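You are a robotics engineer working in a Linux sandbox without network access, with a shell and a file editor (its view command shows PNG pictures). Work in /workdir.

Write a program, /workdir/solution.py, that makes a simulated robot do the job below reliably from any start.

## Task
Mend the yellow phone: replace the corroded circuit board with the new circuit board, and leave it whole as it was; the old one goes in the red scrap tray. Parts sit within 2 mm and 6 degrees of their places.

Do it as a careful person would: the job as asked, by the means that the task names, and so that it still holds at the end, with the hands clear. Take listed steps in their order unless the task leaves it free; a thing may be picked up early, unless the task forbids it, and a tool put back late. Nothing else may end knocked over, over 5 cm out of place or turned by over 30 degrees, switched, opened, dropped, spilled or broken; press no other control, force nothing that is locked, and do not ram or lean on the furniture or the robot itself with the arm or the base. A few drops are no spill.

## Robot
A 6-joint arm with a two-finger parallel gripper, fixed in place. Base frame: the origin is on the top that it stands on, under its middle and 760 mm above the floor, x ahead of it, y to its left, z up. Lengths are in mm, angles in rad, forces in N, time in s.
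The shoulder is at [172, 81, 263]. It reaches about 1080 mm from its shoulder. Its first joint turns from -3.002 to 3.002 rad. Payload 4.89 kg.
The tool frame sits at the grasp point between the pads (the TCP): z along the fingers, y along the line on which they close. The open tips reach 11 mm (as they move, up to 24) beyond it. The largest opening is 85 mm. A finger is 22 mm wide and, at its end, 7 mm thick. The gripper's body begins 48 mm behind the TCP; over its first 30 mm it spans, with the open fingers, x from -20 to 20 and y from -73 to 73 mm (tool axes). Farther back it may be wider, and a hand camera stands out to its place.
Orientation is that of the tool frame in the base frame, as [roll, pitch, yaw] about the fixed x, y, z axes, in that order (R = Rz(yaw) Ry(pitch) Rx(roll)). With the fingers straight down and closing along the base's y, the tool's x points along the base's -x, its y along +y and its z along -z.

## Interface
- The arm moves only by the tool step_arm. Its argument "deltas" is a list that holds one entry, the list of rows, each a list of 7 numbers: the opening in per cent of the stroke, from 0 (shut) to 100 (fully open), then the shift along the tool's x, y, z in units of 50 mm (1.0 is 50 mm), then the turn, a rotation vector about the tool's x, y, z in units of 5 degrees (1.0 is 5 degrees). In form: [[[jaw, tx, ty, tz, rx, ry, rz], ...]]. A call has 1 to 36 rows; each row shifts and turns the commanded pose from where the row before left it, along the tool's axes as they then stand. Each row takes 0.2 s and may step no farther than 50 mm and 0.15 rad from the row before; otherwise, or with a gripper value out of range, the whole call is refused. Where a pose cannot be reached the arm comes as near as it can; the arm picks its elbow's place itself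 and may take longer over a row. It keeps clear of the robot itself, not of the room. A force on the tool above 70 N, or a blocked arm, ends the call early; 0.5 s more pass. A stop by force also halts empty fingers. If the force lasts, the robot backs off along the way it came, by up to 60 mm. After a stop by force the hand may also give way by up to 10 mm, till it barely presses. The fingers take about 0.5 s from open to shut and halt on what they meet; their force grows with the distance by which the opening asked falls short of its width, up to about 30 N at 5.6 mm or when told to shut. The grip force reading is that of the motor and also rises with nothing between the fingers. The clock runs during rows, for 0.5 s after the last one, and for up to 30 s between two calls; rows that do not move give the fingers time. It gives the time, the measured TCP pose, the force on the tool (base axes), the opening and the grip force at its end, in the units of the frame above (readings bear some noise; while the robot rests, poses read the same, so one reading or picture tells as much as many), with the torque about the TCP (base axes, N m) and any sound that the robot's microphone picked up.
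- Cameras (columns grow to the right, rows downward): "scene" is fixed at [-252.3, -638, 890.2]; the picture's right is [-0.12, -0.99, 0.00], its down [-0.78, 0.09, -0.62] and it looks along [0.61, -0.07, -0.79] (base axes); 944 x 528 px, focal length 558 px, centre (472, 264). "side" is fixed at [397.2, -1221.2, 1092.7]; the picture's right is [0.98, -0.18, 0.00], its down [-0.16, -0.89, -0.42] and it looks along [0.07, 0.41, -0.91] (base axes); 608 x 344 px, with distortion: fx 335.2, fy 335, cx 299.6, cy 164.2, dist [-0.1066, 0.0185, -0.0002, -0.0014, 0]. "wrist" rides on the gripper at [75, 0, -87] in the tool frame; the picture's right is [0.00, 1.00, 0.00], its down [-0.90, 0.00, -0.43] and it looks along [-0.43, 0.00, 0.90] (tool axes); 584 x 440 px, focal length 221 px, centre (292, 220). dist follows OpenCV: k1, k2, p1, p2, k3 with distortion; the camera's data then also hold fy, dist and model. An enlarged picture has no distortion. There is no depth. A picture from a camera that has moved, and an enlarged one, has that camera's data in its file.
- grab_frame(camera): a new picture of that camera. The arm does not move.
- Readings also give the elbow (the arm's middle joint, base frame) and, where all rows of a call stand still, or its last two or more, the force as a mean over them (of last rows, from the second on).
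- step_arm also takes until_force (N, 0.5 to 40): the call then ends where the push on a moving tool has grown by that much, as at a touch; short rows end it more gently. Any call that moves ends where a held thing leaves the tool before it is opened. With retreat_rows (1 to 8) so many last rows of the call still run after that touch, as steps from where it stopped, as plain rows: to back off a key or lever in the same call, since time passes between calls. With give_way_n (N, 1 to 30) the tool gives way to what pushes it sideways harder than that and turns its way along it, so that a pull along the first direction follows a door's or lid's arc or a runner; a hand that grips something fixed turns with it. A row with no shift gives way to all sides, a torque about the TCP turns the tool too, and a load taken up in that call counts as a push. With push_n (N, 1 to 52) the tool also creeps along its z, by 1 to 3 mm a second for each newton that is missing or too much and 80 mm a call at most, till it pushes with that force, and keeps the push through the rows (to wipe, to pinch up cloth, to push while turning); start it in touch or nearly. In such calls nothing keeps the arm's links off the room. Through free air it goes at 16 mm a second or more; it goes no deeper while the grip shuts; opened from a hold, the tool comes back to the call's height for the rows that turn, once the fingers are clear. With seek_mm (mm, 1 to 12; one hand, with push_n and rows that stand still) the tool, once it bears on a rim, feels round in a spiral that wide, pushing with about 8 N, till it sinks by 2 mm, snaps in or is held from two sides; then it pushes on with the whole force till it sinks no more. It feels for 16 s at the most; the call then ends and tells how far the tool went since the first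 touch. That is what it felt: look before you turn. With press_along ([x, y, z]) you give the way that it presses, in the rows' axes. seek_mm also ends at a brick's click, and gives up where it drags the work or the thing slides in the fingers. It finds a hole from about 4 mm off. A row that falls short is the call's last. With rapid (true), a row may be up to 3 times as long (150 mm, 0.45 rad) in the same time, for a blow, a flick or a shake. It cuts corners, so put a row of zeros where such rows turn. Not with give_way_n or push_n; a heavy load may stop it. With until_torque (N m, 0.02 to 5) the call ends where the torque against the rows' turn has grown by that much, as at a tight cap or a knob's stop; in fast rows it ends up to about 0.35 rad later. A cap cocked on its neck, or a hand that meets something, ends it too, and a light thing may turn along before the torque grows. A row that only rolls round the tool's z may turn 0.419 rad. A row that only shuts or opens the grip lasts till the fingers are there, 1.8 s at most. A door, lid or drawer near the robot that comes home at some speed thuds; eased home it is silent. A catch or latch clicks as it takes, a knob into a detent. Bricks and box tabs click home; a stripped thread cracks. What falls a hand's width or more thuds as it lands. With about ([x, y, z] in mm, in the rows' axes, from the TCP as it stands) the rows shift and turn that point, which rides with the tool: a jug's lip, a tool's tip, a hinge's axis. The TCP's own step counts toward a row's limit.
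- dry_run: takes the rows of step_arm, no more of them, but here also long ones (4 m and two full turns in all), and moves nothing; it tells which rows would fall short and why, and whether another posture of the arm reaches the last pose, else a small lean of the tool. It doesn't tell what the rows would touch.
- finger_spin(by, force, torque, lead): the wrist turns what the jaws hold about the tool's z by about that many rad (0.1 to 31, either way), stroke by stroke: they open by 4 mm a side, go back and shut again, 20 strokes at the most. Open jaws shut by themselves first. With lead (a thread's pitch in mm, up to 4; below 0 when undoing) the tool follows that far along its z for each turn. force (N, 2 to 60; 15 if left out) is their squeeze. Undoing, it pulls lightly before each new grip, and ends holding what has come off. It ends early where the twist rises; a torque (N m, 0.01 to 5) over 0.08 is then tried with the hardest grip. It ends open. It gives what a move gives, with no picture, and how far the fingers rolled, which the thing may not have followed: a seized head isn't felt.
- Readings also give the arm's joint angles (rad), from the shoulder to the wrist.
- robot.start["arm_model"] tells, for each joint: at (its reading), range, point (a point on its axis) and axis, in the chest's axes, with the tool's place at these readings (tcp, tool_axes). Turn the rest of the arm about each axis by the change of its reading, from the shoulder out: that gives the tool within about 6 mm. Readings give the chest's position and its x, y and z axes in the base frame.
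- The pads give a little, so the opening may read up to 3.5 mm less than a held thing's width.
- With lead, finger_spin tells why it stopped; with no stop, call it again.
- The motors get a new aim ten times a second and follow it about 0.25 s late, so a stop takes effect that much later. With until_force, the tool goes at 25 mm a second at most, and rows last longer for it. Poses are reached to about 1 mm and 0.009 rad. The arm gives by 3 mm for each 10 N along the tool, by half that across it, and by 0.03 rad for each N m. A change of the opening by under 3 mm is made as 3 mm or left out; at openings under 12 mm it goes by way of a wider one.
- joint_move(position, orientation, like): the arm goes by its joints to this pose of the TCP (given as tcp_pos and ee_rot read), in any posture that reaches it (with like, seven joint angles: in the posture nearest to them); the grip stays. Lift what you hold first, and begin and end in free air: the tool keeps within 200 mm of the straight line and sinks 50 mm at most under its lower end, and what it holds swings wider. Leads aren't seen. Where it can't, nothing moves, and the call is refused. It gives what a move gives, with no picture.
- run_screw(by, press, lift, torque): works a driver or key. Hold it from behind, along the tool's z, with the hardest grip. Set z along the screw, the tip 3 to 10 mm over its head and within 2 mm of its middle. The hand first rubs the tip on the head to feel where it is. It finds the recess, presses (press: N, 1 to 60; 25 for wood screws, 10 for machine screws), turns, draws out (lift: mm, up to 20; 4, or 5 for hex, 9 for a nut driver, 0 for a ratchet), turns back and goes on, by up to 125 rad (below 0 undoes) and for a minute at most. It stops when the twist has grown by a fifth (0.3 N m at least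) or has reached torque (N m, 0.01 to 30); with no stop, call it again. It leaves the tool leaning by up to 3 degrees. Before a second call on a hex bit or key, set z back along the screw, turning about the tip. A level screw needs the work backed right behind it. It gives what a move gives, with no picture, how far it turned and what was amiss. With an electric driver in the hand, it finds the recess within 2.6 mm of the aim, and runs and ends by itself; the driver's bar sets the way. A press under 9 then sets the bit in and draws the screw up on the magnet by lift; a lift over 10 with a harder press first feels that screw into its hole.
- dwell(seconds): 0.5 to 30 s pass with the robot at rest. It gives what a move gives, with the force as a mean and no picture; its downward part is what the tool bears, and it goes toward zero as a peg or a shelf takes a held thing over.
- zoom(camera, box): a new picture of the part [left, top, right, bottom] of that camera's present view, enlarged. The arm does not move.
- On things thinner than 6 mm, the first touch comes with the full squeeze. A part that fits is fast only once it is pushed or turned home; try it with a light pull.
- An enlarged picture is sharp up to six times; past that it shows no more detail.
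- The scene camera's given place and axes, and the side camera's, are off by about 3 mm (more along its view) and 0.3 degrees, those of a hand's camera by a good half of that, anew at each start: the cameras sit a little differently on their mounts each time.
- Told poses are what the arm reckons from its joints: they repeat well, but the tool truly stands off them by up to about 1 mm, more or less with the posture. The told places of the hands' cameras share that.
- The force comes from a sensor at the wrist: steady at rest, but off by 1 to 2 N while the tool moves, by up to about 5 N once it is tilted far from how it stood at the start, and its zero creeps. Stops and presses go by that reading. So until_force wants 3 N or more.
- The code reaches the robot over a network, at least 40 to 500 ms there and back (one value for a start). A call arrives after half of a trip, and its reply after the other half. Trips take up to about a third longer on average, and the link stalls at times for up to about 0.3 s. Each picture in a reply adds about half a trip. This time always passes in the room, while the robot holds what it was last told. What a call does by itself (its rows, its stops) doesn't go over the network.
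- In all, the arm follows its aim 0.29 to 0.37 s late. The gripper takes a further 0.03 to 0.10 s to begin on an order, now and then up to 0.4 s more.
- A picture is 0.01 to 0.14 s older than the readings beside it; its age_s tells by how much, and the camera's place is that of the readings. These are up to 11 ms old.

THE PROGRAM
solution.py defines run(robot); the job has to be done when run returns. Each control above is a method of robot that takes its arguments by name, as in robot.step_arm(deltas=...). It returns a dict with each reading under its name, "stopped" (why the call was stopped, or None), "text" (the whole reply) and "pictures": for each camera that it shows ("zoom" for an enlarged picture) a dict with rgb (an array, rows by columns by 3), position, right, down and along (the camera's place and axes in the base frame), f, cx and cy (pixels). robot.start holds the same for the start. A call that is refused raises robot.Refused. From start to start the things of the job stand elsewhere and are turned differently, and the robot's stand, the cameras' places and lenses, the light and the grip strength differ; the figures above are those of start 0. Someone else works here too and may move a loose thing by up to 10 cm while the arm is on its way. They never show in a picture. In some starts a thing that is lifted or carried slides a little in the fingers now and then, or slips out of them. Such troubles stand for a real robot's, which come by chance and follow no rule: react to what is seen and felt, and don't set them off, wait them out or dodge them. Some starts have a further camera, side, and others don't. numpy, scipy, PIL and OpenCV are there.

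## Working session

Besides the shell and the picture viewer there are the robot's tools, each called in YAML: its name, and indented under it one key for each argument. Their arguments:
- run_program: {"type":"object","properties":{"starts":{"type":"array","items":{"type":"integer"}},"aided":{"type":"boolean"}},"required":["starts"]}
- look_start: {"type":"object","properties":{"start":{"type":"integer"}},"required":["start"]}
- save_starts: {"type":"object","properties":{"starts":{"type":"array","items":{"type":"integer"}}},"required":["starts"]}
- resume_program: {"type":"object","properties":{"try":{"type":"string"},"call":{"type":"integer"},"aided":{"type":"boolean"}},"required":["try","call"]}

Start 0 reads:
t: 0.0
tcp_pos: [488.2, -364.9, 359.2]
ee_rot: [3.142, 0.0, -3.141]
wrist_force: [0.0, 0.0, 0.0]
wrist_torque: [0.0, 0.0, 0.0]
width: 85.1
gripper_force: 0.0
joint angles: [-0.946, 0.148, 0.0, 1.634, 1.782, 1.571, -0.946]
elbow: [103.0, -47.0, 683.0]
chest position: [-0.1, -0.0, 262.9]
chest axes: [[1.0, 0.0, 0.0], [0.0, 1.0, 0.0], [0.0, 0.0, 1.0]]
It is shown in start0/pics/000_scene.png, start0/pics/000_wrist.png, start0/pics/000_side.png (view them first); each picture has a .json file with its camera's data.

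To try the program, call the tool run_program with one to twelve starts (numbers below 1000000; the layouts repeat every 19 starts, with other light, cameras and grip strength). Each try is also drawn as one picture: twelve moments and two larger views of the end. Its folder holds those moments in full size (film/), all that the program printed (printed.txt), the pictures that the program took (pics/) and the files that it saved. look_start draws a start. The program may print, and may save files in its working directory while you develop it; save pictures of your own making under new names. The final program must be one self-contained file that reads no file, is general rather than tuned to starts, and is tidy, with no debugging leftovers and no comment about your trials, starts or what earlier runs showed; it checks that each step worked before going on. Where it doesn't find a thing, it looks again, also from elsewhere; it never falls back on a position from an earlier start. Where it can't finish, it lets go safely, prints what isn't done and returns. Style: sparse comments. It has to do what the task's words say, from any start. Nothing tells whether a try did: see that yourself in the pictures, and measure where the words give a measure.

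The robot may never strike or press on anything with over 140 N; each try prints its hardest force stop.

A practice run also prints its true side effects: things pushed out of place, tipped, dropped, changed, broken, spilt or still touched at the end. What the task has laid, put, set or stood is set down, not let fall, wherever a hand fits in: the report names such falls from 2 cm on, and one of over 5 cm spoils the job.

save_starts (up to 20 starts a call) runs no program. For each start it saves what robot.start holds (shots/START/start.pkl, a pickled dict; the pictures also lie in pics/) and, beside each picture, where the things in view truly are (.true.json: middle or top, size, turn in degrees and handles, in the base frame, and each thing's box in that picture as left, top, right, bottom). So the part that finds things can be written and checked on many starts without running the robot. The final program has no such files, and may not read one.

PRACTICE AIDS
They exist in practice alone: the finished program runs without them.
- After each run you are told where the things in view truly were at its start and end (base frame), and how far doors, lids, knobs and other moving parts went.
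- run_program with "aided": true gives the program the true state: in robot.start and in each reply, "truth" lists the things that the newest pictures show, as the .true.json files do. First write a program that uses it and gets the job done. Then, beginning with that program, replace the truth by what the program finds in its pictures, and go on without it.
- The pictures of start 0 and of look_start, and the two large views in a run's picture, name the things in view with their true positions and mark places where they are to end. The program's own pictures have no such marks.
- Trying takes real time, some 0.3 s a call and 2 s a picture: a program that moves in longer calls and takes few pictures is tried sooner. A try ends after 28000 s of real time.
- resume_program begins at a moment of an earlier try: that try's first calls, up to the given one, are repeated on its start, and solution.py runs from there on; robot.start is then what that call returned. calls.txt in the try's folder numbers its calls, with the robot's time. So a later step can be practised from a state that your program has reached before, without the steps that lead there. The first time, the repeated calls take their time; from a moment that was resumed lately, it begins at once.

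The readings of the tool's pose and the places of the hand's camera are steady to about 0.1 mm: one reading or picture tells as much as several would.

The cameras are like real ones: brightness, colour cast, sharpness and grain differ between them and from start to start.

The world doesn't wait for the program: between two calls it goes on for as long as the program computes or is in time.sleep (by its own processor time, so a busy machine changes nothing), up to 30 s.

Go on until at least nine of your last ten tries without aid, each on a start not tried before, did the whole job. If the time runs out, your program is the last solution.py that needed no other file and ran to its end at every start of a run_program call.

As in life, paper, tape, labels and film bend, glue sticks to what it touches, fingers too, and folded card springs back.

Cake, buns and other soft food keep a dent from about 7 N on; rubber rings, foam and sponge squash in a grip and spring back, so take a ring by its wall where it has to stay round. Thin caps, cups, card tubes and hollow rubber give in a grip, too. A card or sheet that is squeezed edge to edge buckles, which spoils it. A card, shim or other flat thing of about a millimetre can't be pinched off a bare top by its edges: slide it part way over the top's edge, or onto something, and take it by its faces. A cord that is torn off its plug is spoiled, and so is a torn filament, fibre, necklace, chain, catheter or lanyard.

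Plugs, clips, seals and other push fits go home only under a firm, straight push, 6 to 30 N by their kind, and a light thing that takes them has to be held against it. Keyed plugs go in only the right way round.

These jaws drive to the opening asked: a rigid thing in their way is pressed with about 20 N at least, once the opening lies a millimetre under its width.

```bash
cd /workdir; ls -laR . | head -50; cat start0/pics/*.json; nproc; free -g; python3 -V
```

```text
.:
total 16
drwxr-xr-x  4 agent agent 4096 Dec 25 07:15 .
drwxr-xr-x 22 root  root  4096 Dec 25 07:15 ..
drwxr-xr-x  2 agent agent 4096 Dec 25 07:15 pics
drwxr-xr-x  3 agent agent 4096 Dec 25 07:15 start0

./pics:
total 8
drwxr-xr-x 2 agent agent 4096 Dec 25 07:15 .
drwxr-xr-x 4 agent agent 4096 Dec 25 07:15 ..

./start0:
total 12
drwxr-xr-x 3 agent agent 4096 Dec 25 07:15 .
drwxr-xr-x 4 agent agent 4096 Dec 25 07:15 ..
drwxr-xr-x 2 agent agent 4096 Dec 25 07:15 pics

./start0/pics:
total 1712
drwxr-xr-x 2 agent agent   4096 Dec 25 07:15 .
drwxr-xr-x 3 agent agent   4096 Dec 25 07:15 ..
-rw-r--r-- 1 agent agent    197 Jan  1  1970 000_scene.json
-rw-r--r-- 1 agent agent 936800 Jan  1  1970 000_scene.png
-rw-r--r-- 1 agent agent    276 Jan  1  1970 000_side.json
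-rw-r--r-- 1 agent agent 344751 Jan  1  1970 000_side.png
-rw-r--r-- 1 agent agent    193 Jan  1  1970 000_wrist.json
-rw-r--r-- 1 agent agent 442448 Jan  1  1970 000_wrist.png
{"position": [-252.3, -638.0, 890.2], "right": [-0.1171, -0.9931, 0.0], "down": [-0.7804, 0.092, -0.6185], "along": [0.6143, -0.0724, -0.7858], "f": 557.6, "cx": 472.0, "cy": 264.0, "age_s": 0.018}{"position": [397.2, -1221.2, 1092.7], "right": [0.9844, -0.1758, 0.0], "down": [-0.1597, -0.894, -0.4185], "along": [0.0736, 0.412, -0.9082], "f": 335.2, "cx": 299.6, "cy": 164.2, "fy": 335.0, "dist": [-0.1066, 0.0185, -0.0002, -0.0014, 0], "model": "radial", "age_s": 0.041}{"position": [413.3, -365.3, 447.1], "right": [0.0005, 1.0, -0.0003], "down": [0.9023, -0.0003, 0.431], "along": [0.431, -0.0005, -0.9023], "f": 220.9, "cx": 292.0, "cy": 220.0, "age_s": 0.031}2
               total        used        free      shared  buff/cache   available
Mem:               3           0           3           0           0           3
Swap:              0           0           0
Python 3.13.15
```

View /workdir/start0/pics/000_scene.png

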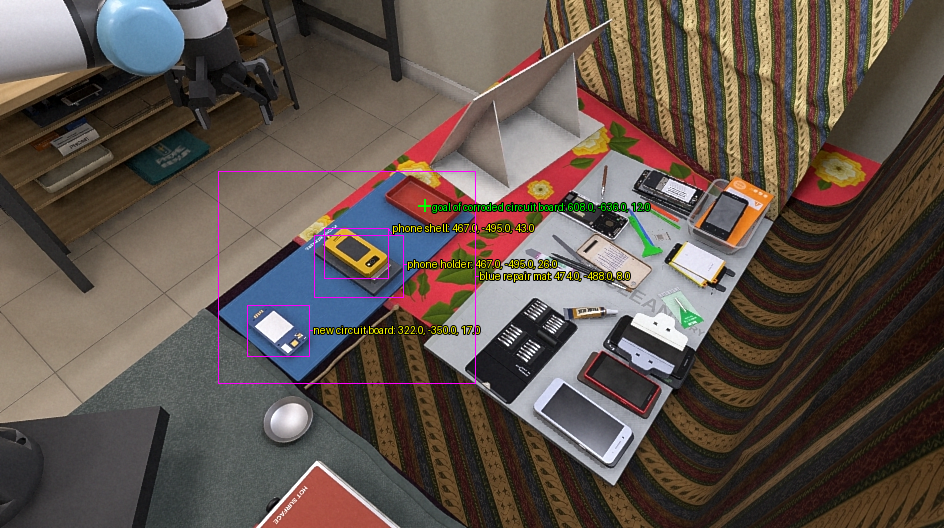

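View /workdir/start0/pics/000_wrist.png

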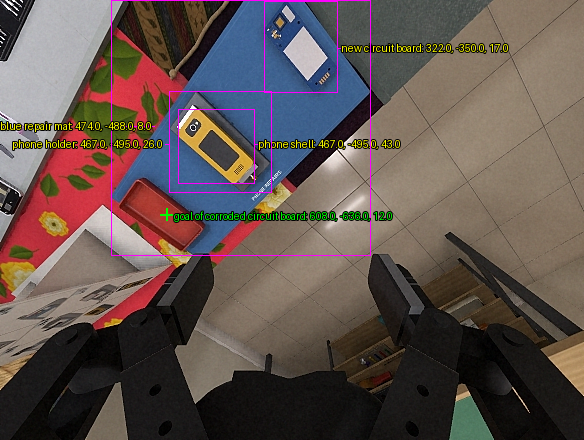

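View /workdir/start0/pics/000_side.png

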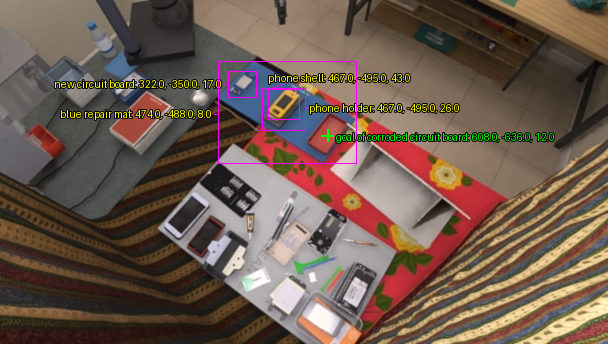

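save_starts:
  starts: [0,1,2,3,4,5,6,7,8,9,10,11,12,13,14,15,16,17,18]

```text
shots/0: start.pkl, pics/000_scene.true.json, pics/000_wrist.true.json, pics/000_side.true.json
shots/1: start.pkl, pics/000_scene.true.json, pics/000_wrist.true.json, pics/000_side.true.json
shots/2: start.pkl, pics/000_scene.true.json, pics/000_wrist.true.json, pics/000_side.true.json
shots/3: start.pkl, pics/000_scene.true.json, pics/000_wrist.true.json, pics/000_side.true.json
shots/4: start.pkl, pics/000_scene.true.json, pics/000_wrist.true.json, pics/000_side.true.json
shots/5: start.pkl, pics/000_scene.true.json, pics/000_wrist.true.json, pics/000_side.true.json
shots/6: start.pkl, pics/000_scene.true.json, pics/000_wrist.true.json, pics/000_side.true.json
shots/7: start.pkl, pics/000_scene.true.json, pics/000_wrist.true.json, pics/000_side.true.json
shots/8: start.pkl, pics/000_scene.true.json, pics/000_wrist.true.json, pics/000_side.true.json
shots/9: start.pkl, pics/000_scene.true.json, pics/000_wrist.true.json, pics/000_side.true.json
shots/10: start.pkl, pics/000_scene.true.json, pics/000_wrist.true.json, pics/000_side.true.json
shots/11: start.pkl, pics/000_scene.true.json, pics/000_wrist.true.json, pics/000_side.true.json
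shots/12: start.pkl, pics/000_scene.true.json, pics/000_wrist.true.json, pics/000_side.true.json
shots/13: start.pkl, pics/000_scene.true.json, pics/000_wrist.true.json, pics/000_side.true.json
shots/14: start.pkl, pics/000_scene.true.json, pics/000_wrist.true.json, pics/000_side.true.json
shots/15: start.pkl, pics/000_scene.true.json, pics/000_wrist.true.json, pics/000_side.true.json
shots/16: start.pkl, pics/000_scene.true.json, pics/000_wrist.true.json, pics/000_side.true.json
shots/17: start.pkl, pics/000_scene.true.json, pics/000_wrist.true.json, pics/000_side.true.json
shots/18: start.pkl, pics/000_scene.true.json, pics/000_wrist.true.json, pics/000_side.true.json
```

```bash
cd /workdir; ls -R shots/0; cat shots/0/pics/000_scene.true.json; echo; cat shots/0/pics/000_wrist.true.json; python3 -c "
import pickle
s=pickle.load(open('shots/0/start.pkl','rb'))
for k,v in s.items():
    if k=='pictures':
        for c,p in v.items(): print(c,{kk:(vv.shape if kk=='rgb' else vv) for kk,vv in p.items()})
    else: print(k,v)
"; pip list 2>/dev/null
```

```text
shots/0:
pics
start.pkl

shots/0/pics:
000_scene.json
000_scene.png
000_scene.true.json
000_side.json
000_side.png
000_side.true.json
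000_wrist.json
000_wrist.png
000_wrist.true.json
{"time_s": 0.0, "things": [{"name": "new circuit board", "centre": [322.0, -350.0, 17.0], "size": [51.0, 118.0, 3.0], "yaw": 135.0, "tilt": 0, "foot_top_z": [15.0, 18.0], "box": [247, 305, 309, 356]}, {"name": "phone shell", "centre": [467.0, -495.0, 43.0], "size": [58.0, 124.0, 14.0], "yaw": 135.0, "tilt": 0, "foot_top_z": [36.0, 50.0], "box": [324, 228, 388, 278]}, {"name": "red scrap tray", "top": [608.0, -636.0, 12.0], "size": [79.0, 149.0], "yaw": 135.0}, {"name": "phone holder", "centre": [467.0, -495.0, 26.0], "size": [84.0, 170.0, 37.0], "yaw": 135.0, "tilt": 0, "foot_top_z": [8.0, 45.0], "box": [314, 235, 403, 297]}, {"name": "blue repair mat", "centre": [474.0, -488.0, 8.0], "size": [500.0, 230.0, 15.0], "yaw": 135.0, "tilt": 0, "foot_top_z": [0.0, 15.0], "box": [218, 171, 475, 383]}]}
{"time_s": 0.0, "things": [{"name": "new circuit board", "centre": [322.0, -350.0, 17.0], "size": [51.0, 118.0, 3.0], "yaw": 135.0, "tilt": 0, "foot_top_z": [15.0, 18.0], "box": [264, 1, 337, 92]}, {"name": "phone shell", "centre": [467.0, -495.0, 43.0], "size": [58.0, 124.0, 14.0], "yaw": 135.0, "tilt": 0, "foot_top_z": [36.0, 50.0], "box": [178, 109, 254, 183]}, {"name": "red scrap tray", "top": [608.0, -636.0, 12.0], "size": [79.0, 149.0], "yaw": 135.0}, {"name": "phone holder", "centre": [467.0, -495.0, 26.0], "size": [84.0, 170.0, 37.0], "yaw": 135.0, "tilt": 0, "foot_top_z": [8.0, 45.0], "box": [169, 91, 271, 192]}, {"name": "blue repair mat", "centre": [474.0, -488.0, 8.0], "size": [500.0, 230.0, 15.0], "yaw": 135.0, "tilt": 0, "foot_top_z": [0.0, 15.0], "box": [111, 0, 370, 255]}]}stopped None
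text t: 0.0
tcp_pos: [488.2, -364.9, 359.2]
ee_rot: [3.142, 0.0, -3.141]
wrist_force: [0.0, 0.0, 0.0]
wrist_torque: [0.0, 0.0, 0.0]
width: 85.1
gripper_force: 0.0
joint angles: [-0.946, 0.148, 0.0, 1.634, 1.782, 1.571, -0.946]
elbow: [103.0, -47.0, 683.0]
chest position: [-0.1, -0.0, 262.9]
chest axes: [[1.0, 0.0, 0.0], [0.0, 1.0, 0.0], [0.0, 0.0, 1.0]]
t 0.0
tcp_pos [488.2, -364.9, 359.2]
ee_rot [3.142, 0.0, -3.141]
wrist_force [0.0, 0.0, 0.0]
wrist_torque [0.0, 0.0, 0.0]
width 85.1
gripper_force 0.0
joint angles [-0.946, 0.148, 0.0, 1.634, 1.782, 1.571, -0.946]
elbow [103.0, -47.0, 683.0]
chest position [-0.1, -0.0, 262.9]
chest axes [[1.0, 0.0, 0.0], [0.0, 1.0, 0.0], [0.0, 0.0, 1.0]]
scene {'position': array([-252.3, -638. ,  890.2]), 'right': array([-0.1171, -0.9931,  0.    ]), 'down': array([-0.7804,  0.092 , -0.6185]), 'along': array([ 0.6143, -0.0724, -0.7858]), 'f': 557.6, 'cx': 472.0, 'cy': 264.0, 'age_s': 0.018, 'rgb': (528, 944, 3)}
wrist {'position': array([ 413.3, -365.3,  447.1]), 'right': array([ 5.e-04,  1.e+00, -3.e-04]), 'down': array([ 9.023e-01, -3.000e-04,  4.310e-01]), 'along': array([ 4.310e-01, -5.000e-04, -9.023e-01]), 'f': 220.9, 'cx': 292.0, 'cy': 220.0, 'age_s': 0.031, 'rgb': (440, 584, 3)}
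side {'position': array([  397.2, -1221.2,  1092.7]), 'right': array([ 0.9844, -0.1758,  0.    ]), 'down': array([-0.1597, -0.894 , -0.4185]), 'along': array([ 0.0736,  0.412 , -0.9082]), 'f': 335.2, 'cx': 299.6, 'cy': 164.2, 'fy': 335.0, 'dist': array([-0.1066,  0.0185, -0.0002, -0.0014,  0.    ]), 'model': 'radial', 'age_s': 0.041, 'rgb': (344, 608, 3)}
arm_model {'at': [-0.94632, 0.14905, 0.0, 1.63293, 1.7825, 1.57062, -0.94597], 'range': [[-2.96706, 2.96706], [-1.65806, 1.95477], [0.0, 0.0], [0.03491, 2.86234], [-1.15192, 4.76475], [-2.96706, 2.96706], [-3.05433, 3.05433]], 'point': [[60.0, 0.0, 0.0], [172.0, 80.7, 0.0], [172.0, 80.7, 0.0], [102.6, -47.1, 420.3], [326.7, -358.1, 338.1], [429.7, -283.8, 338.1], [488.2, -365.0, 238.2]], 'axis': [[0.0, 0.0, 1.0], [0.8113, 0.5846, 0.0], [0.0, 0.0, 0.0], [0.8113, 0.5846, 0.0], [-0.8113, -0.5846, 0.0], [-0.5846, 0.8113, -0.0005], [0.0004, -0.0003, -1.0]], 'slides': [False, False, False, False, False, False, False], 'tcp': [488.3, -365.0, 96.1], 'tool_axes': [[-1.0, 0.0004, -0.0004], [0.0004, 1.0, -0.0003], [0.0004, -0.0003, -1.0]]}
```

```bash
cd /workdir; python3 -c "
import pickle,json
for i in range(19):
    s=pickle.load(open(f'shots/{i}/start.pkl','rb'))
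    print(i,s['tcp_pos'],s['ee_rot'],s['joint angles'],s['chest position'],list(s['pictures']), [(p['rgb'].shape[:2],p['f'],'dist' in p) for p in s['pictures'].values()], s['pictures']['scene']['position'])
    for t in json.load(open(f'shots/{i}/pics/000_scene.true.json'))['things']:
        print('    ',{k:v for k,v in t.items() if k not in('box','tilt')})
"
python3 -c "
from PIL import Image
for c in ('scene','wrist'):
    ims=[Image.open(f'/workdir/shots/{i}/pics/000_{c}.png').convert('RGB') for i in range(19)]
    W,H=(480,300) if c=='scene' else (400,300)
    M=Image.new('RGB',(W*4,H*5))
    for i,im in enumerate(ims):
        im.thumbnail((W,H)); M.paste(im,((i%4)*W,(i//4)*H))
    M.save(f'/tmp/m_{c}.png')
"
```

```text
0 [488.2, -364.9, 359.2] [3.142, 0.0, -3.141] [-0.946, 0.148, 0.0, 1.634, 1.782, 1.571, -0.946] [-0.1, -0.0, 262.9] ['scene', 'wrist', 'side'] [((528, 944), 557.6, False), ((440, 584), 220.9, False), ((344, 608), 335.2, True)] [-252.3 -638.   890.2]
     {'name': 'new circuit board', 'centre': [322.0, -350.0, 17.0], 'size': [51.0, 118.0, 3.0], 'yaw': 135.0, 'foot_top_z': [15.0, 18.0]}
     {'name': 'phone shell', 'centre': [467.0, -495.0, 43.0], 'size': [58.0, 124.0, 14.0], 'yaw': 135.0, 'foot_top_z': [36.0, 50.0]}
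     {'name': 'red scrap tray', 'top': [608.0, -636.0, 12.0], 'size': [79.0, 149.0], 'yaw': 135.0}
     {'name': 'phone holder', 'centre': [467.0, -495.0, 26.0], 'size': [84.0, 170.0, 37.0], 'yaw': 135.0, 'foot_top_z': [8.0, 45.0]}
     {'name': 'blue repair mat', 'centre': [474.0, -488.0, 8.0], 'size': [500.0, 230.0, 15.0], 'yaw': 135.0, 'foot_top_z': [0.0, 15.0]}
1 [437.4, 435.2, 288.0] [-3.14, 0.0, -3.141] [0.623, 0.23, 0.0, 1.723, 1.953, 1.573, 0.623] [-0.1, 0.1, 263.0] ['scene', 'wrist', 'side'] [((528, 944), 628.0, False), ((440, 584), 220.9, False), ((344, 608), 316.8, True)] [1577.2  510.2  819.1]
     {'name': 'new circuit board', 'centre': [425.0, -20.0, 17.0], 'size': [51.0, 118.0, 3.0], 'yaw': 180.0, 'foot_top_z': [15.0, 18.0]}
     {'name': 'phone shell', 'centre': [630.0, -20.0, 43.0], 'size': [58.0, 124.0, 14.0], 'yaw': 180.0, 'foot_top_z': [36.0, 50.0]}
     {'name': 'red scrap tray', 'top': [830.0, -20.0, 12.0], 'size': [79.0, 149.0], 'yaw': 180.0}
2 [78.3, -446.7, 311.4] [-3.14, 0.0, -3.141] [-1.834, -0.101, 0.0, 2.018, 1.918, 1.571, -1.834] [0.3, 0.0, 262.9] ['scene', 'wrist', 'side'] [((528, 944), 466.8, False), ((440, 584), 220.9, False), ((344, 608), 243.9, True)] [1278.2 -750.9  815.9]
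     {'name': 'new circuit board', 'centre': [357.0, -385.0, 17.0], 'size': [51.0, 118.0, 3.0], 'yaw': 135.0, 'foot_top_z': [15.0, 18.0]}
     {'name': 'phone shell', 'centre': [502.0, -530.0, 43.0], 'size': [58.0, 124.0, 14.0], 'yaw': 135.0, 'foot_top_z': [36.0, 50.0]}
     {'name': 'red scrap tray', 'top': [643.0, -672.0, 12.0], 'size': [79.0, 149.0], 'yaw': 135.0}
     {'name': 'temperature dial', 'centre': [42.0, -414.0, 30.0], 'handles': [[44.0, -412.0, 30.0]], 'moves': 'turns', 'axis': [-0.68, -0.73, 0.0], 'pivot': [34.0, -422.0, 30.0], 'now': 0.0, 'shut_open': [0.0, 120.0]}
     {'name': 'warming plate switch', 'centre': [9.0, -394.0, 31.0], 'moves': 'turns', 'axis': [0.73, -0.68, 0.0], 'pivot': [8.0, -396.0, 31.0], 'now': -12.0, 'shut_open': [-12.0, 12.0]}
     {'name': 'warming plate', 'centre': [-28.0, -509.0, 35.0], 'size': [140.0, 210.0, 70.0], 'yaw': 137.0, 'foot_top_z': [0.0, 70.0]}
     {'name': 'screw dish', 'centre': [184.0, -417.0, 7.0], 'size': [80.0, 78.0, 14.0], 'yaw': 135.0, 'foot_top_z': [0.0, 14.0]}
     {'name': 'battery clip', 'centre': [-116.0, -339.0, 53.0], 'handles': [[-99.0, -325.0, 61.0]], 'moves': 'turns', 'axis': [0.67, -0.74, 0.0], 'pivot': [-138.0, -360.0, 50.0], 'now': -0.0, 'shut_open': [0.0, 100.0]}
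     {'name': 'battery charger', 'centre': [-92.0, -318.0, 27.0], 'size': [100.0, 140.0, 54.0], 'yaw': 132.0, 'foot_top_z': [0.0, 54.0]}
     {'name': 'charger switch', 'centre': [-57.0, -246.0, 23.0], 'moves': 'turns', 'axis': [0.67, -0.74, 0.0], 'pivot': [-58.0, -248.0, 23.0], 'now': -12.0, 'shut_open': [-12.0, 12.0]}
3 [477.8, -50.8, 253.3] [-3.14, 0.0, 3.139] [-0.445, -0.103, 0.0, 2.182, 2.079, 1.571, -0.443] [0.1, -0.0, 263.1] ['scene', 'wrist', 'side'] [((528, 944), 682.4, False), ((440, 584), 220.9, False), ((344, 608), 322.4, True)] [-348.  -361.4  918. ]
     {'name': 'new circuit board', 'centre': [357.0, -385.0, 17.0], 'size': [51.0, 118.0, 3.0], 'yaw': 135.0, 'foot_top_z': [15.0, 18.0]}
     {'name': 'phone shell', 'centre': [502.0, -530.0, 43.0], 'size': [58.0, 124.0, 14.0], 'yaw': 135.0, 'foot_top_z': [36.0, 50.0]}
     {'name': 'red scrap tray', 'top': [643.0, -672.0, 12.0], 'size': [79.0, 149.0], 'yaw': 135.0}
4 [496.0, -69.2, 335.2] [-3.142, 0.0, -3.141] [-0.466, -0.133, 0.0, 1.981, 1.848, 1.571, -0.466] [0.1, -0.1, 262.8] ['scene', 'wrist', 'side'] [((528, 944), 725.3, False), ((440, 584), 220.9, False), ((344, 608), 271.0, True)] [1843.   874.3 1252.3]
     {'name': 'new circuit board', 'centre': [425.0, -20.0, 17.0], 'size': [51.0, 118.0, 3.0], 'yaw': 180.0, 'foot_top_z': [15.0, 18.0]}
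     {'name': 'phone shell', 'centre': [630.0, -20.0, 43.0], 'size': [58.0, 124.0, 14.0], 'yaw': 180.0, 'foot_top_z': [36.0, 50.0]}
     {'name': 'red scrap tray', 'top': [830.0, -20.0, 12.0], 'size': [79.0, 149.0], 'yaw': 180.0}
     {'name': 'phone holder', 'centre': [630.0, -20.0, 26.0], 'size': [84.0, 170.0, 37.0], 'yaw': 180.0, 'foot_top_z': [8.0, 45.0]}
     {'name': 'blue repair mat', 'centre': [630.0, -10.0, 8.0], 'size': [500.0, 230.0, 15.0], 'yaw': 180.0, 'foot_top_z': [0.0, 15.0]}
     {'name': 'screw dish', 'centre': [325.0, -165.0, 7.0], 'size': [80.0, 78.0, 14.0], 'yaw': 180.0, 'foot_top_z': [0.0, 14.0]}
5 [445.7, -87.1, 256.7] [3.142, 0.0, -3.141] [-0.567, -0.178, 0.0, 2.234, 2.056, 1.571, -0.567] [0.0, -0.1, 262.9] ['scene', 'wrist', 'side'] [((528, 944), 675.6, False), ((440, 584), 220.9, False), ((344, 608), 442.8, True)] [-251.  -258.8  858.8]
     {'name': 'new circuit board', 'centre': [357.0, -385.0, 17.0], 'size': [51.0, 118.0, 3.0], 'yaw': 135.0, 'foot_top_z': [15.0, 18.0]}
     {'name': 'phone shell', 'centre': [502.0, -530.0, 43.0], 'size': [58.0, 124.0, 14.0], 'yaw': 135.0, 'foot_top_z': [36.0, 50.0]}
     {'name': 'red scrap tray', 'top': [643.0, -672.0, 12.0], 'size': [79.0, 149.0], 'yaw': 135.0}
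6 [500.7, 217.3, 272.0] [-3.142, 0.002, -3.142] [0.182, 0.049, 0.0, 1.981, 2.032, 1.571, 0.182] [-0.1, 0.1, 262.8] ['scene', 'wrist', 'side'] [((528, 944), 577.1, False), ((440, 584), 220.9, False), ((344, 608), 358.9, True)] [  91.  -542.5  787.5]
     {'name': 'new circuit board', 'centre': [425.0, -20.0, 17.0], 'size': [51.0, 118.0, 3.0], 'yaw': 180.0, 'foot_top_z': [15.0, 18.0]}
     {'name': 'phone shell', 'centre': [630.0, -20.0, 43.0], 'size': [58.0, 124.0, 14.0], 'yaw': 180.0, 'foot_top_z': [36.0, 50.0]}
     {'name': 'red scrap tray', 'top': [830.0, -20.0, 12.0], 'size': [79.0, 149.0], 'yaw': 180.0}
     {'name': 'phone holder', 'centre': [630.0, -20.0, 26.0], 'size': [84.0, 170.0, 37.0], 'yaw': 180.0, 'foot_top_z': [8.0, 45.0]}
     {'name': 'blue repair mat', 'centre': [630.0, -10.0, 8.0], 'size': [500.0, 230.0, 15.0], 'yaw': 180.0, 'foot_top_z': [0.0, 15.0]}
7 [324.6, -330.6, 336.2] [-3.138, -0.003, -3.14] [-1.216, -0.182, 0.0, 2.018, 1.838, 1.574, -1.218] [0.0, 0.1, 263.1] ['scene', 'wrist', 'side'] [((528, 944), 446.7, False), ((440, 584), 220.9, False), ((344, 608), 442.8, True)] [1355.5  232.6  969.8]
     {'name': 'new circuit board', 'centre': [375.0, -20.0, 17.0], 'size': [51.0, 118.0, 3.0], 'yaw': 180.0, 'foot_top_z': [15.0, 18.0]}
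     {'name': 'phone shell', 'centre': [580.0, -20.0, 43.0], 'size': [58.0, 124.0, 14.0], 'yaw': 180.0, 'foot_top_z': [36.0, 50.0]}
     {'name': 'red scrap tray', 'top': [780.0, -20.0, 12.0], 'size': [79.0, 149.0], 'yaw': 180.0}
     {'name': 'warming plate', 'centre': [190.0, -380.0, 35.0], 'size': [140.0, 210.0, 70.0], 'yaw': -178.0, 'foot_top_z': [0.0, 70.0]}
     {'name': 'temperature dial', 'centre': [172.0, -263.0, 30.0], 'handles': [[172.0, -260.0, 30.0]], 'moves': 'turns', 'axis': [0.03, -1.0, 0.0], 'pivot': [172.0, -275.0, 30.0], 'now': 0.0, 'shut_open': [0.0, 120.0]}
     {'name': 'warming plate switch', 'centre': [135.0, -272.0, 31.0], 'moves': 'turns', 'axis': [1.0, 0.03, 0.0], 'pivot': [135.0, -274.0, 31.0], 'now': -12.0, 'shut_open': [-12.0, 12.0]}
     {'name': 'screw dish', 'centre': [275.0, -165.0, 7.0], 'size': [80.0, 78.0, 14.0], 'yaw': 180.0, 'foot_top_z': [0.0, 14.0]}
     {'name': 'wallet flap', 'centre': [545.0, -389.0, 13.0], 'handles': [[522.0, -387.0, 14.0]], 'moves': 'turns', 'axis': [0.06, 1.0, 0.0], 'pivot': [572.0, -390.0, 17.0], 'now': 0.0, 'shut_open': [178.0, 0.0]}
     {'name': 'battery clip', 'centre': [8.0, -322.0, 53.0], 'handles': [[9.0, -300.0, 61.0]], 'moves': 'turns', 'axis': [1.0, -0.05, 0.0], 'pivot': [7.0, -352.0, 50.0], 'now': -0.0, 'shut_open': [0.0, 100.0]}
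     {'name': 'battery charger', 'centre': [10.0, -290.0, 27.0], 'size': [100.0, 140.0, 54.0], 'yaw': 177.0, 'foot_top_z': [0.0, 54.0]}
8 [406.6, 367.6, 345.1] [3.142, 0.0, 3.142] [0.546, 0.019, 0.0, 1.81, 1.831, 1.571, 0.546] [0.0, -0.0, 263.1] ['scene', 'wrist', 'side'] [((528, 944), 601.9, False), ((440, 584), 220.9, False), ((344, 608), 249.5, True)] [1489.3  465.4  928. ]
     {'name': 'new circuit board', 'centre': [425.0, -20.0, 17.0], 'size': [51.0, 118.0, 3.0], 'yaw': 180.0, 'foot_top_z': [15.0, 18.0]}
     {'name': 'phone shell', 'centre': [630.0, -20.0, 43.0], 'size': [58.0, 124.0, 14.0], 'yaw': 180.0, 'foot_top_z': [36.0, 50.0]}
     {'name': 'red scrap tray', 'top': [830.0, -20.0, 12.0], 'size': [79.0, 149.0], 'yaw': 180.0}
9 [443.4, -373.3, 291.6] [3.141, 0.0, -3.141] [-1.025, 0.133, 0.0, 1.834, 1.967, 1.571, -1.025] [-0.1, -0.1, 263.0] ['scene', 'wrist', 'side'] [((528, 944), 505.8, False), ((440, 584), 220.9, False), ((344, 608), 442.8, True)] [-316.1 -606.4  798.5]
     {'name': 'new circuit board', 'centre': [322.0, -350.0, 17.0], 'size': [51.0, 118.0, 3.0], 'yaw': 135.0, 'foot_top_z': [15.0, 18.0]}
     {'name': 'phone shell', 'centre': [467.0, -495.0, 43.0], 'size': [58.0, 124.0, 14.0], 'yaw': 135.0, 'foot_top_z': [36.0, 50.0]}
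     {'name': 'red scrap tray', 'top': [608.0, -636.0, 12.0], 'size': [79.0, 149.0], 'yaw': 135.0}
     {'name': 'phone holder', 'centre': [467.0, -495.0, 26.0], 'size': [84.0, 170.0, 37.0], 'yaw': 135.0, 'foot_top_z': [8.0, 45.0]}
     {'name': 'blue repair mat', 'centre': [474.0, -488.0, 8.0], 'size': [500.0, 230.0, 15.0], 'yaw': 135.0, 'foot_top_z': [0.0, 15.0]}
     {'name': 'screw dish', 'centre': [148.0, -382.0, 7.0], 'size': [80.0, 78.0, 14.0], 'yaw': 135.0, 'foot_top_z': [0.0, 14.0]}
     {'name': 'scrap tray', 'centre': [608.0, -636.0, 19.0], 'size': [85.0, 155.0, 22.0], 'yaw': 135.0, 'foot_top_z': [8.0, 30.0]}
10 [533.1, -318.6, 260.4] [3.141, 0.0, 3.141] [-0.831, 0.244, 0.0, 1.784, 2.026, 1.571, -0.831] [0.1, -0.2, 262.9] ['scene', 'wrist', 'side'] [((528, 944), 725.3, False), ((440, 584), 220.9, False), ((344, 608), 287.2, True)] [1630.4  480.6 1107.4]
     {'name': 'new circuit board', 'centre': [425.0, -20.0, 17.0], 'size': [51.0, 118.0, 3.0], 'yaw': 180.0, 'foot_top_z': [15.0, 18.0]}
     {'name': 'phone shell', 'centre': [630.0, -20.0, 43.0], 'size': [58.0, 124.0, 14.0], 'yaw': 180.0, 'foot_top_z': [36.0, 50.0]}
     {'name': 'red scrap tray', 'top': [830.0, -20.0, 12.0], 'size': [79.0, 149.0], 'yaw': 180.0}
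     {'name': 'wallet flap', 'centre': [595.0, -389.0, 13.0], 'handles': [[572.0, -387.0, 14.0]], 'moves': 'turns', 'axis': [0.06, 1.0, 0.0], 'pivot': [622.0, -390.0, 17.0], 'now': 0.0, 'shut_open': [178.0, 0.0]}
     {'name': 'star bit', 'centre': [659.0, -362.0, 16.0], 'size': [5.0, 28.0, 4.0], 'yaw': 177.0, 'foot_top_z': [14.0, 18.0]}
     {'name': 'star bit', 'centre': [681.0, -363.0, 16.0], 'size': [5.0, 28.0, 4.0], 'yaw': 177.0, 'foot_top_z': [14.0, 18.0]}
     {'name': 'cross bit', 'centre': [661.0, -406.0, 16.0], 'size': [5.0, 28.0, 4.0], 'yaw': 177.0, 'foot_top_z': [14.0, 18.0]}
     {'name': 'flat bit', 'centre': [668.0, -406.0, 16.0], 'size': [5.0, 28.0, 4.0], 'yaw': 177.0, 'foot_top_z': [14.0, 18.0]}
     {'name': 'flat bit', 'centre': [696.0, -364.0, 16.0], 'size': [5.0, 28.0, 4.0], 'yaw': 177.0, 'foot_top_z': [14.0, 18.0]}
     {'name': 'bit wallet', 'centre': [698.0, -395.0, 18.0], 'size': [154.0, 104.0, 12.0], 'yaw': 177.0, 'foot_top_z': [12.0, 24.0]}
     {'name': 'phone', 'centre': [617.0, -548.0, 24.0], 'size': [74.0, 150.0, 8.0], 'yaw': 178.0, 'foot_top_z': [20.0, 28.0]}
     {'name': 'phone', 'centre': [618.0, -552.0, 16.0], 'size': [73.0, 154.0, 8.0], 'yaw': 178.0, 'foot_top_z': [12.0, 20.0]}
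     {'name': 'screw dish', 'centre': [325.0, -165.0, 7.0], 'size': [80.0, 78.0, 14.0], 'yaw': 180.0, 'foot_top_z': [0.0, 14.0]}
     {'name': 'warming plate', 'centre': [240.0, -380.0, 35.0], 'size': [140.0, 210.0, 70.0], 'yaw': -178.0, 'foot_top_z': [0.0, 70.0]}
     {'name': 'phone', 'centre': [716.0, -566.0, 25.0], 'size': [62.0, 114.0, 10.0], 'yaw': -180.0, 'foot_top_z': [20.0, 30.0]}
     {'name': 'glue tube', 'centre': [808.0, -450.0, 22.0], 'size': [28.0, 18.0, 93.0], 'yaw': -142.0, 'foot_top_z': [10.0, 33.0]}
11 [570.7, 202.7, 337.4] [-3.142, 0.0, -3.142] [0.131, 0.129, 0.0, 1.712, 1.843, 1.571, 0.131] [-0.0, 0.0, 263.0] ['scene', 'wrist', 'side'] [((528, 944), 481.8, False), ((440, 584), 220.9, False), ((344, 608), 353.8, True)] [1196.1 -698.1  979.3]
     {'name': 'new circuit board', 'centre': [425.0, -20.0, 17.0], 'size': [51.0, 118.0, 3.0], 'yaw': 180.0, 'foot_top_z': [15.0, 18.0]}
     {'name': 'phone shell', 'centre': [630.0, -20.0, 43.0], 'size': [58.0, 124.0, 14.0], 'yaw': 180.0, 'foot_top_z': [36.0, 50.0]}
     {'name': 'red scrap tray', 'top': [830.0, -20.0, 12.0], 'size': [79.0, 149.0], 'yaw': 180.0}
     {'name': 'phone holder', 'centre': [630.0, -20.0, 26.0], 'size': [84.0, 170.0, 37.0], 'yaw': 180.0, 'foot_top_z': [8.0, 45.0]}
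     {'name': 'blue repair mat', 'centre': [630.0, -10.0, 8.0], 'size': [500.0, 230.0, 15.0], 'yaw': 180.0, 'foot_top_z': [0.0, 15.0]}
12 [392.8, 323.3, 266.4] [3.142, -0.002, 3.14] [0.478, -0.009, 0.0, 2.054, 2.046, 1.571, 0.48] [0.1, -0.0, 263.1] ['scene', 'wrist', 'side'] [((528, 944), 594.0, False), ((440, 584), 220.9, False), ((344, 608), 442.8, True)] [  -5.8 -496.6  820.3]
     {'name': 'new circuit board', 'centre': [425.0, -20.0, 17.0], 'size': [51.0, 118.0, 3.0], 'yaw': 180.0, 'foot_top_z': [15.0, 18.0]}
     {'name': 'phone shell', 'centre': [630.0, -20.0, 43.0], 'size': [58.0, 124.0, 14.0], 'yaw': 180.0, 'foot_top_z': [36.0, 50.0]}
     {'name': 'red scrap tray', 'top': [830.0, -20.0, 12.0], 'size': [79.0, 149.0], 'yaw': 180.0}
13 [511.1, -159.0, 301.5] [3.142, 0.0, 3.141] [-0.623, -0.01, 0.0, 1.96, 1.948, 1.571, -0.623] [-0.0, 0.0, 263.0] ['scene', 'wrist', 'side'] [((528, 944), 725.3, False), ((440, 584), 220.9, False), ((344, 608), 322.7, True)] [1603.   814.2 1504.5]
     {'name': 'new circuit board', 'centre': [425.0, -20.0, 17.0], 'size': [51.0, 118.0, 3.0], 'yaw': 180.0, 'foot_top_z': [15.0, 18.0]}
     {'name': 'phone shell', 'centre': [630.0, -20.0, 43.0], 'size': [58.0, 124.0, 14.0], 'yaw': 180.0, 'foot_top_z': [36.0, 50.0]}
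     {'name': 'red scrap tray', 'top': [830.0, -20.0, 12.0], 'size': [79.0, 149.0], 'yaw': 180.0}
     {'name': 'phone holder', 'centre': [630.0, -20.0, 26.0], 'size': [84.0, 170.0, 37.0], 'yaw': 180.0, 'foot_top_z': [8.0, 45.0]}
     {'name': 'screw dish', 'centre': [325.0, -165.0, 7.0], 'size': [80.0, 78.0, 14.0], 'yaw': 180.0, 'foot_top_z': [0.0, 14.0]}
     {'name': 'blue repair mat', 'centre': [630.0, -10.0, 8.0], 'size': [500.0, 230.0, 15.0], 'yaw': 180.0, 'foot_top_z': [0.0, 15.0]}
     {'name': 'wallet flap', 'centre': [595.0, -389.0, 13.0], 'handles': [[572.0, -387.0, 14.0]], 'moves': 'turns', 'axis': [0.06, 1.0, 0.0], 'pivot': [622.0, -390.0, 17.0], 'now': 0.0, 'shut_open': [178.0, 0.0]}
     {'name': 'temperature dial', 'centre': [222.0, -263.0, 30.0], 'handles': [[222.0, -260.0, 30.0]], 'moves': 'turns', 'axis': [0.03, -1.0, 0.0], 'pivot': [222.0, -275.0, 30.0], 'now': 0.0, 'shut_open': [0.0, 120.0]}
     {'name': 'bit wallet', 'centre': [698.0, -395.0, 18.0], 'size': [154.0, 104.0, 12.0], 'yaw': 177.0, 'foot_top_z': [12.0, 24.0]}
     {'name': 'warming plate', 'centre': [240.0, -380.0, 35.0], 'size': [140.0, 210.0, 70.0], 'yaw': -178.0, 'foot_top_z': [0.0, 70.0]}
14 [390.1, 353.0, 335.6] [-3.142, 0.0, 3.142] [0.538, -0.028, 0.0, 1.883, 1.855, 1.571, 0.538] [0.0, -0.2, 262.9] ['scene', 'wrist', 'side'] [((528, 944), 725.3, False), ((440, 584), 220.9, False), ((344, 608), 318.3, True)] [ 719.4 1589.2  899.6]
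     {'name': 'new circuit board', 'centre': [244.0, 216.0, 17.0], 'size': [51.0, 118.0, 3.0], 'yaw': -135.0, 'foot_top_z': [15.0, 18.0]}
     {'name': 'phone shell', 'centre': [389.0, 361.0, 43.0], 'size': [58.0, 124.0, 14.0], 'yaw': -135.0, 'foot_top_z': [36.0, 50.0]}
     {'name': 'red scrap tray', 'top': [530.0, 502.0, 12.0], 'size': [79.0, 149.0], 'yaw': -135.0}
     {'name': 'phone holder', 'centre': [389.0, 361.0, 26.0], 'size': [84.0, 170.0, 37.0], 'yaw': -135.0, 'foot_top_z': [8.0, 45.0]}
     {'name': 'blue repair mat', 'centre': [382.0, 368.0, 8.0], 'size': [500.0, 230.0, 15.0], 'yaw': -135.0, 'foot_top_z': [0.0, 15.0]}
     {'name': 'scrap tray', 'centre': [530.0, 502.0, 19.0], 'size': [85.0, 155.0, 22.0], 'yaw': -135.0, 'foot_top_z': [8.0, 30.0]}
15 [459.9, 86.8, 326.6] [-3.141, 0.0, -3.141] [-0.12, -0.213, 0.0, 2.068, 1.855, 1.571, -0.12] [-0.1, 0.1, 263.1] ['scene', 'wrist', 'side'] [((528, 944), 634.2, False), ((440, 584), 220.9, False), ((344, 608), 442.8, True)] [  41.8 -435.4  778.9]
     {'name': 'new circuit board', 'centre': [425.0, -20.0, 17.0], 'size': [51.0, 118.0, 3.0], 'yaw': 180.0, 'foot_top_z': [15.0, 18.0]}
     {'name': 'phone shell', 'centre': [630.0, -20.0, 43.0], 'size': [58.0, 124.0, 14.0], 'yaw': 180.0, 'foot_top_z': [36.0, 50.0]}
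     {'name': 'red scrap tray', 'top': [830.0, -20.0, 12.0], 'size': [79.0, 149.0], 'yaw': 180.0}
     {'name': 'phone holder', 'centre': [630.0, -20.0, 26.0], 'size': [84.0, 170.0, 37.0], 'yaw': 180.0, 'foot_top_z': [8.0, 45.0]}
     {'name': 'blue repair mat', 'centre': [630.0, -10.0, 8.0], 'size': [500.0, 230.0, 15.0], 'yaw': 180.0, 'foot_top_z': [0.0, 15.0]}
     {'name': 'screw dish', 'centre': [325.0, -165.0, 7.0], 'size': [80.0, 78.0, 14.0], 'yaw': 180.0, 'foot_top_z': [0.0, 14.0]}
16 [583.2, 118.2, 343.2] [-3.141, -0.002, 3.14] [-0.03, 0.096, 0.0, 1.735, 1.829, 1.571, -0.028] [0.0, 0.0, 263.1] ['scene', 'wrist', 'side'] [((528, 944), 725.3, False), ((440, 584), 220.9, False), ((344, 608), 281.8, True)] [1843.8  656.6 1405.3]
     {'name': 'new circuit board', 'centre': [425.0, -20.0, 17.0], 'size': [51.0, 118.0, 3.0], 'yaw': 180.0, 'foot_top_z': [15.0, 18.0]}
     {'name': 'phone shell', 'centre': [630.0, -20.0, 43.0], 'size': [58.0, 124.0, 14.0], 'yaw': 180.0, 'foot_top_z': [36.0, 50.0]}
     {'name': 'red scrap tray', 'top': [830.0, -20.0, 12.0], 'size': [79.0, 149.0], 'yaw': 180.0}
     {'name': 'phone holder', 'centre': [630.0, -20.0, 26.0], 'size': [84.0, 170.0, 37.0], 'yaw': 180.0, 'foot_top_z': [8.0, 45.0]}
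     {'name': 'blue repair mat', 'centre': [630.0, -10.0, 8.0], 'size': [500.0, 230.0, 15.0], 'yaw': 180.0, 'foot_top_z': [0.0, 15.0]}
     {'name': 'scrap tray', 'centre': [830.0, -20.0, 19.0], 'size': [85.0, 155.0, 22.0], 'yaw': 180.0, 'foot_top_z': [8.0, 30.0]}
17 [151.6, -475.6, 290.4] [3.141, 0.0, 3.14] [-1.662, 0.014, 0.0, 1.965, 1.977, 1.571, -1.66] [-0.1, 0.0, 262.9] ['scene', 'wrist', 'side'] [((528, 944), 528.9, False), ((440, 584), 220.9, False), ((344, 608), 438.2, True)] [266.  -51.4 970.3]
     {'name': 'new circuit board', 'centre': [322.0, -350.0, 17.0], 'size': [51.0, 118.0, 3.0], 'yaw': 135.0, 'foot_top_z': [15.0, 18.0]}
     {'name': 'phone shell', 'centre': [467.0, -495.0, 43.0], 'size': [58.0, 124.0, 14.0], 'yaw': 135.0, 'foot_top_z': [36.0, 50.0]}
     {'name': 'red scrap tray', 'top': [608.0, -636.0, 12.0], 'size': [79.0, 149.0], 'yaw': 135.0}
     {'name': 'screw dish', 'centre': [148.0, -382.0, 7.0], 'size': [80.0, 78.0, 14.0], 'yaw': 135.0, 'foot_top_z': [0.0, 14.0]}
     {'name': 'temperature dial', 'centre': [6.0, -378.0, 30.0], 'handles': [[8.0, -376.0, 30.0]], 'moves': 'turns', 'axis': [-0.68, -0.73, 0.0], 'pivot': [-2.0, -387.0, 30.0], 'now': 0.0, 'shut_open': [0.0, 120.0]}
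     {'name': 'warming plate', 'centre': [-64.0, -474.0, 35.0], 'size': [140.0, 210.0, 70.0], 'yaw': 137.0, 'foot_top_z': [0.0, 70.0]}
     {'name': 'warming plate switch', 'centre': [-26.0, -359.0, 31.0], 'moves': 'turns', 'axis': [0.73, -0.68, 0.0], 'pivot': [-28.0, -360.0, 31.0], 'now': -12.0, 'shut_open': [-12.0, 12.0]}
     {'name': 'wallet flap', 'centre': [181.0, -731.0, 13.0], 'handles': [[165.0, -713.0, 14.0]], 'moves': 'turns', 'axis': [0.75, 0.67, 0.0], 'pivot': [199.0, -751.0, 17.0], 'now': 0.0, 'shut_open': [178.0, 0.0]}
     {'name': 'star bit', 'centre': [245.0, -757.0, 16.0], 'size': [5.0, 28.0, 4.0], 'yaw': 132.0, 'foot_top_z': [14.0, 18.0]}
     {'name': 'cross bit', 'centre': [249.0, -764.0, 16.0], 'size': [5.0, 28.0, 4.0], 'yaw': 132.0, 'foot_top_z': [14.0, 18.0]}
     {'name': 'phone holder', 'centre': [467.0, -495.0, 26.0], 'size': [84.0, 170.0, 37.0], 'yaw': 135.0, 'foot_top_z': [8.0, 45.0]}
     {'name': 'star bit', 'centre': [210.0, -785.0, 16.0], 'size': [5.0, 28.0, 4.0], 'yaw': 132.0, 'foot_top_z': [14.0, 18.0]}
     {'name': 'star bit', 'centre': [260.0, -773.0, 16.0], 'size': [5.0, 28.0, 4.0], 'yaw': 132.0, 'foot_top_z': [14.0, 18.0]}
     {'name': 'battery clip', 'centre': [-151.0, -304.0, 53.0], 'handles': [[-135.0, -290.0, 61.0]], 'moves': 'turns', 'axis': [0.67, -0.74, 0.0], 'pivot': [-173.0, -324.0, 50.0], 'now': -0.0, 'shut_open': [0.0, 100.0]}
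     {'name': 'cross bit', 'centre': [215.0, -790.0, 16.0], 'size': [5.0, 28.0, 4.0], 'yaw': 132.0, 'foot_top_z': [14.0, 18.0]}
     {'name': 'cross bit', 'centre': [264.0, -780.0, 16.0], 'size': [5.0, 28.0, 4.0], 'yaw': 132.0, 'foot_top_z': [14.0, 18.0]}
18 [525.4, -234.6, 339.0] [-3.14, 0.0, -3.141] [-0.726, 0.061, 0.0, 1.784, 1.845, 1.573, -0.726] [0.1, -0.0, 262.9] ['scene', 'wrist', 'side'] [((528, 944), 725.3, False), ((440, 584), 220.9, False), ((344, 608), 442.8, True)] [ 138.8  378.5 1240.7]
     {'name': 'new circuit board', 'centre': [425.0, -20.0, 17.0], 'size': [51.0, 118.0, 3.0], 'yaw': 180.0, 'foot_top_z': [15.0, 18.0]}
     {'name': 'phone shell', 'centre': [630.0, -20.0, 43.0], 'size': [58.0, 124.0, 14.0], 'yaw': 180.0, 'foot_top_z': [36.0, 50.0]}
     {'name': 'red scrap tray', 'top': [830.0, -20.0, 12.0], 'size': [79.0, 149.0], 'yaw': 180.0}
     {'name': 'wallet flap', 'centre': [595.0, -389.0, 13.0], 'handles': [[571.0, -388.0, 14.0]], 'moves': 'turns', 'axis': [0.06, 1.0, 0.0], 'pivot': [621.0, -391.0, 17.0], 'now': 0.0, 'shut_open': [178.0, 0.0]}
     {'name': 'screw dish', 'centre': [325.0, -165.0, 7.0], 'size': [80.0, 78.0, 14.0], 'yaw': 180.0, 'foot_top_z': [0.0, 14.0]}
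     {'name': 'phone holder', 'centre': [630.0, -20.0, 26.0], 'size': [84.0, 170.0, 37.0], 'yaw': 180.0, 'foot_top_z': [8.0, 45.0]}
     {'name': 'bit wallet', 'centre': [698.0, -395.0, 18.0], 'size': [154.0, 104.0, 12.0], 'yaw': 177.0, 'foot_top_z': [12.0, 24.0]}
     {'name': 'blue repair mat', 'centre': [630.0, -10.0, 8.0], 'size': [500.0, 230.0, 15.0], 'yaw': 180.0, 'foot_top_z': [0.0, 15.0]}
     {'name': 'warming plate', 'centre': [240.0, -380.0, 35.0], 'size': [140.0, 210.0, 70.0], 'yaw': -178.0, 'foot_top_z': [0.0, 70.0]}
```

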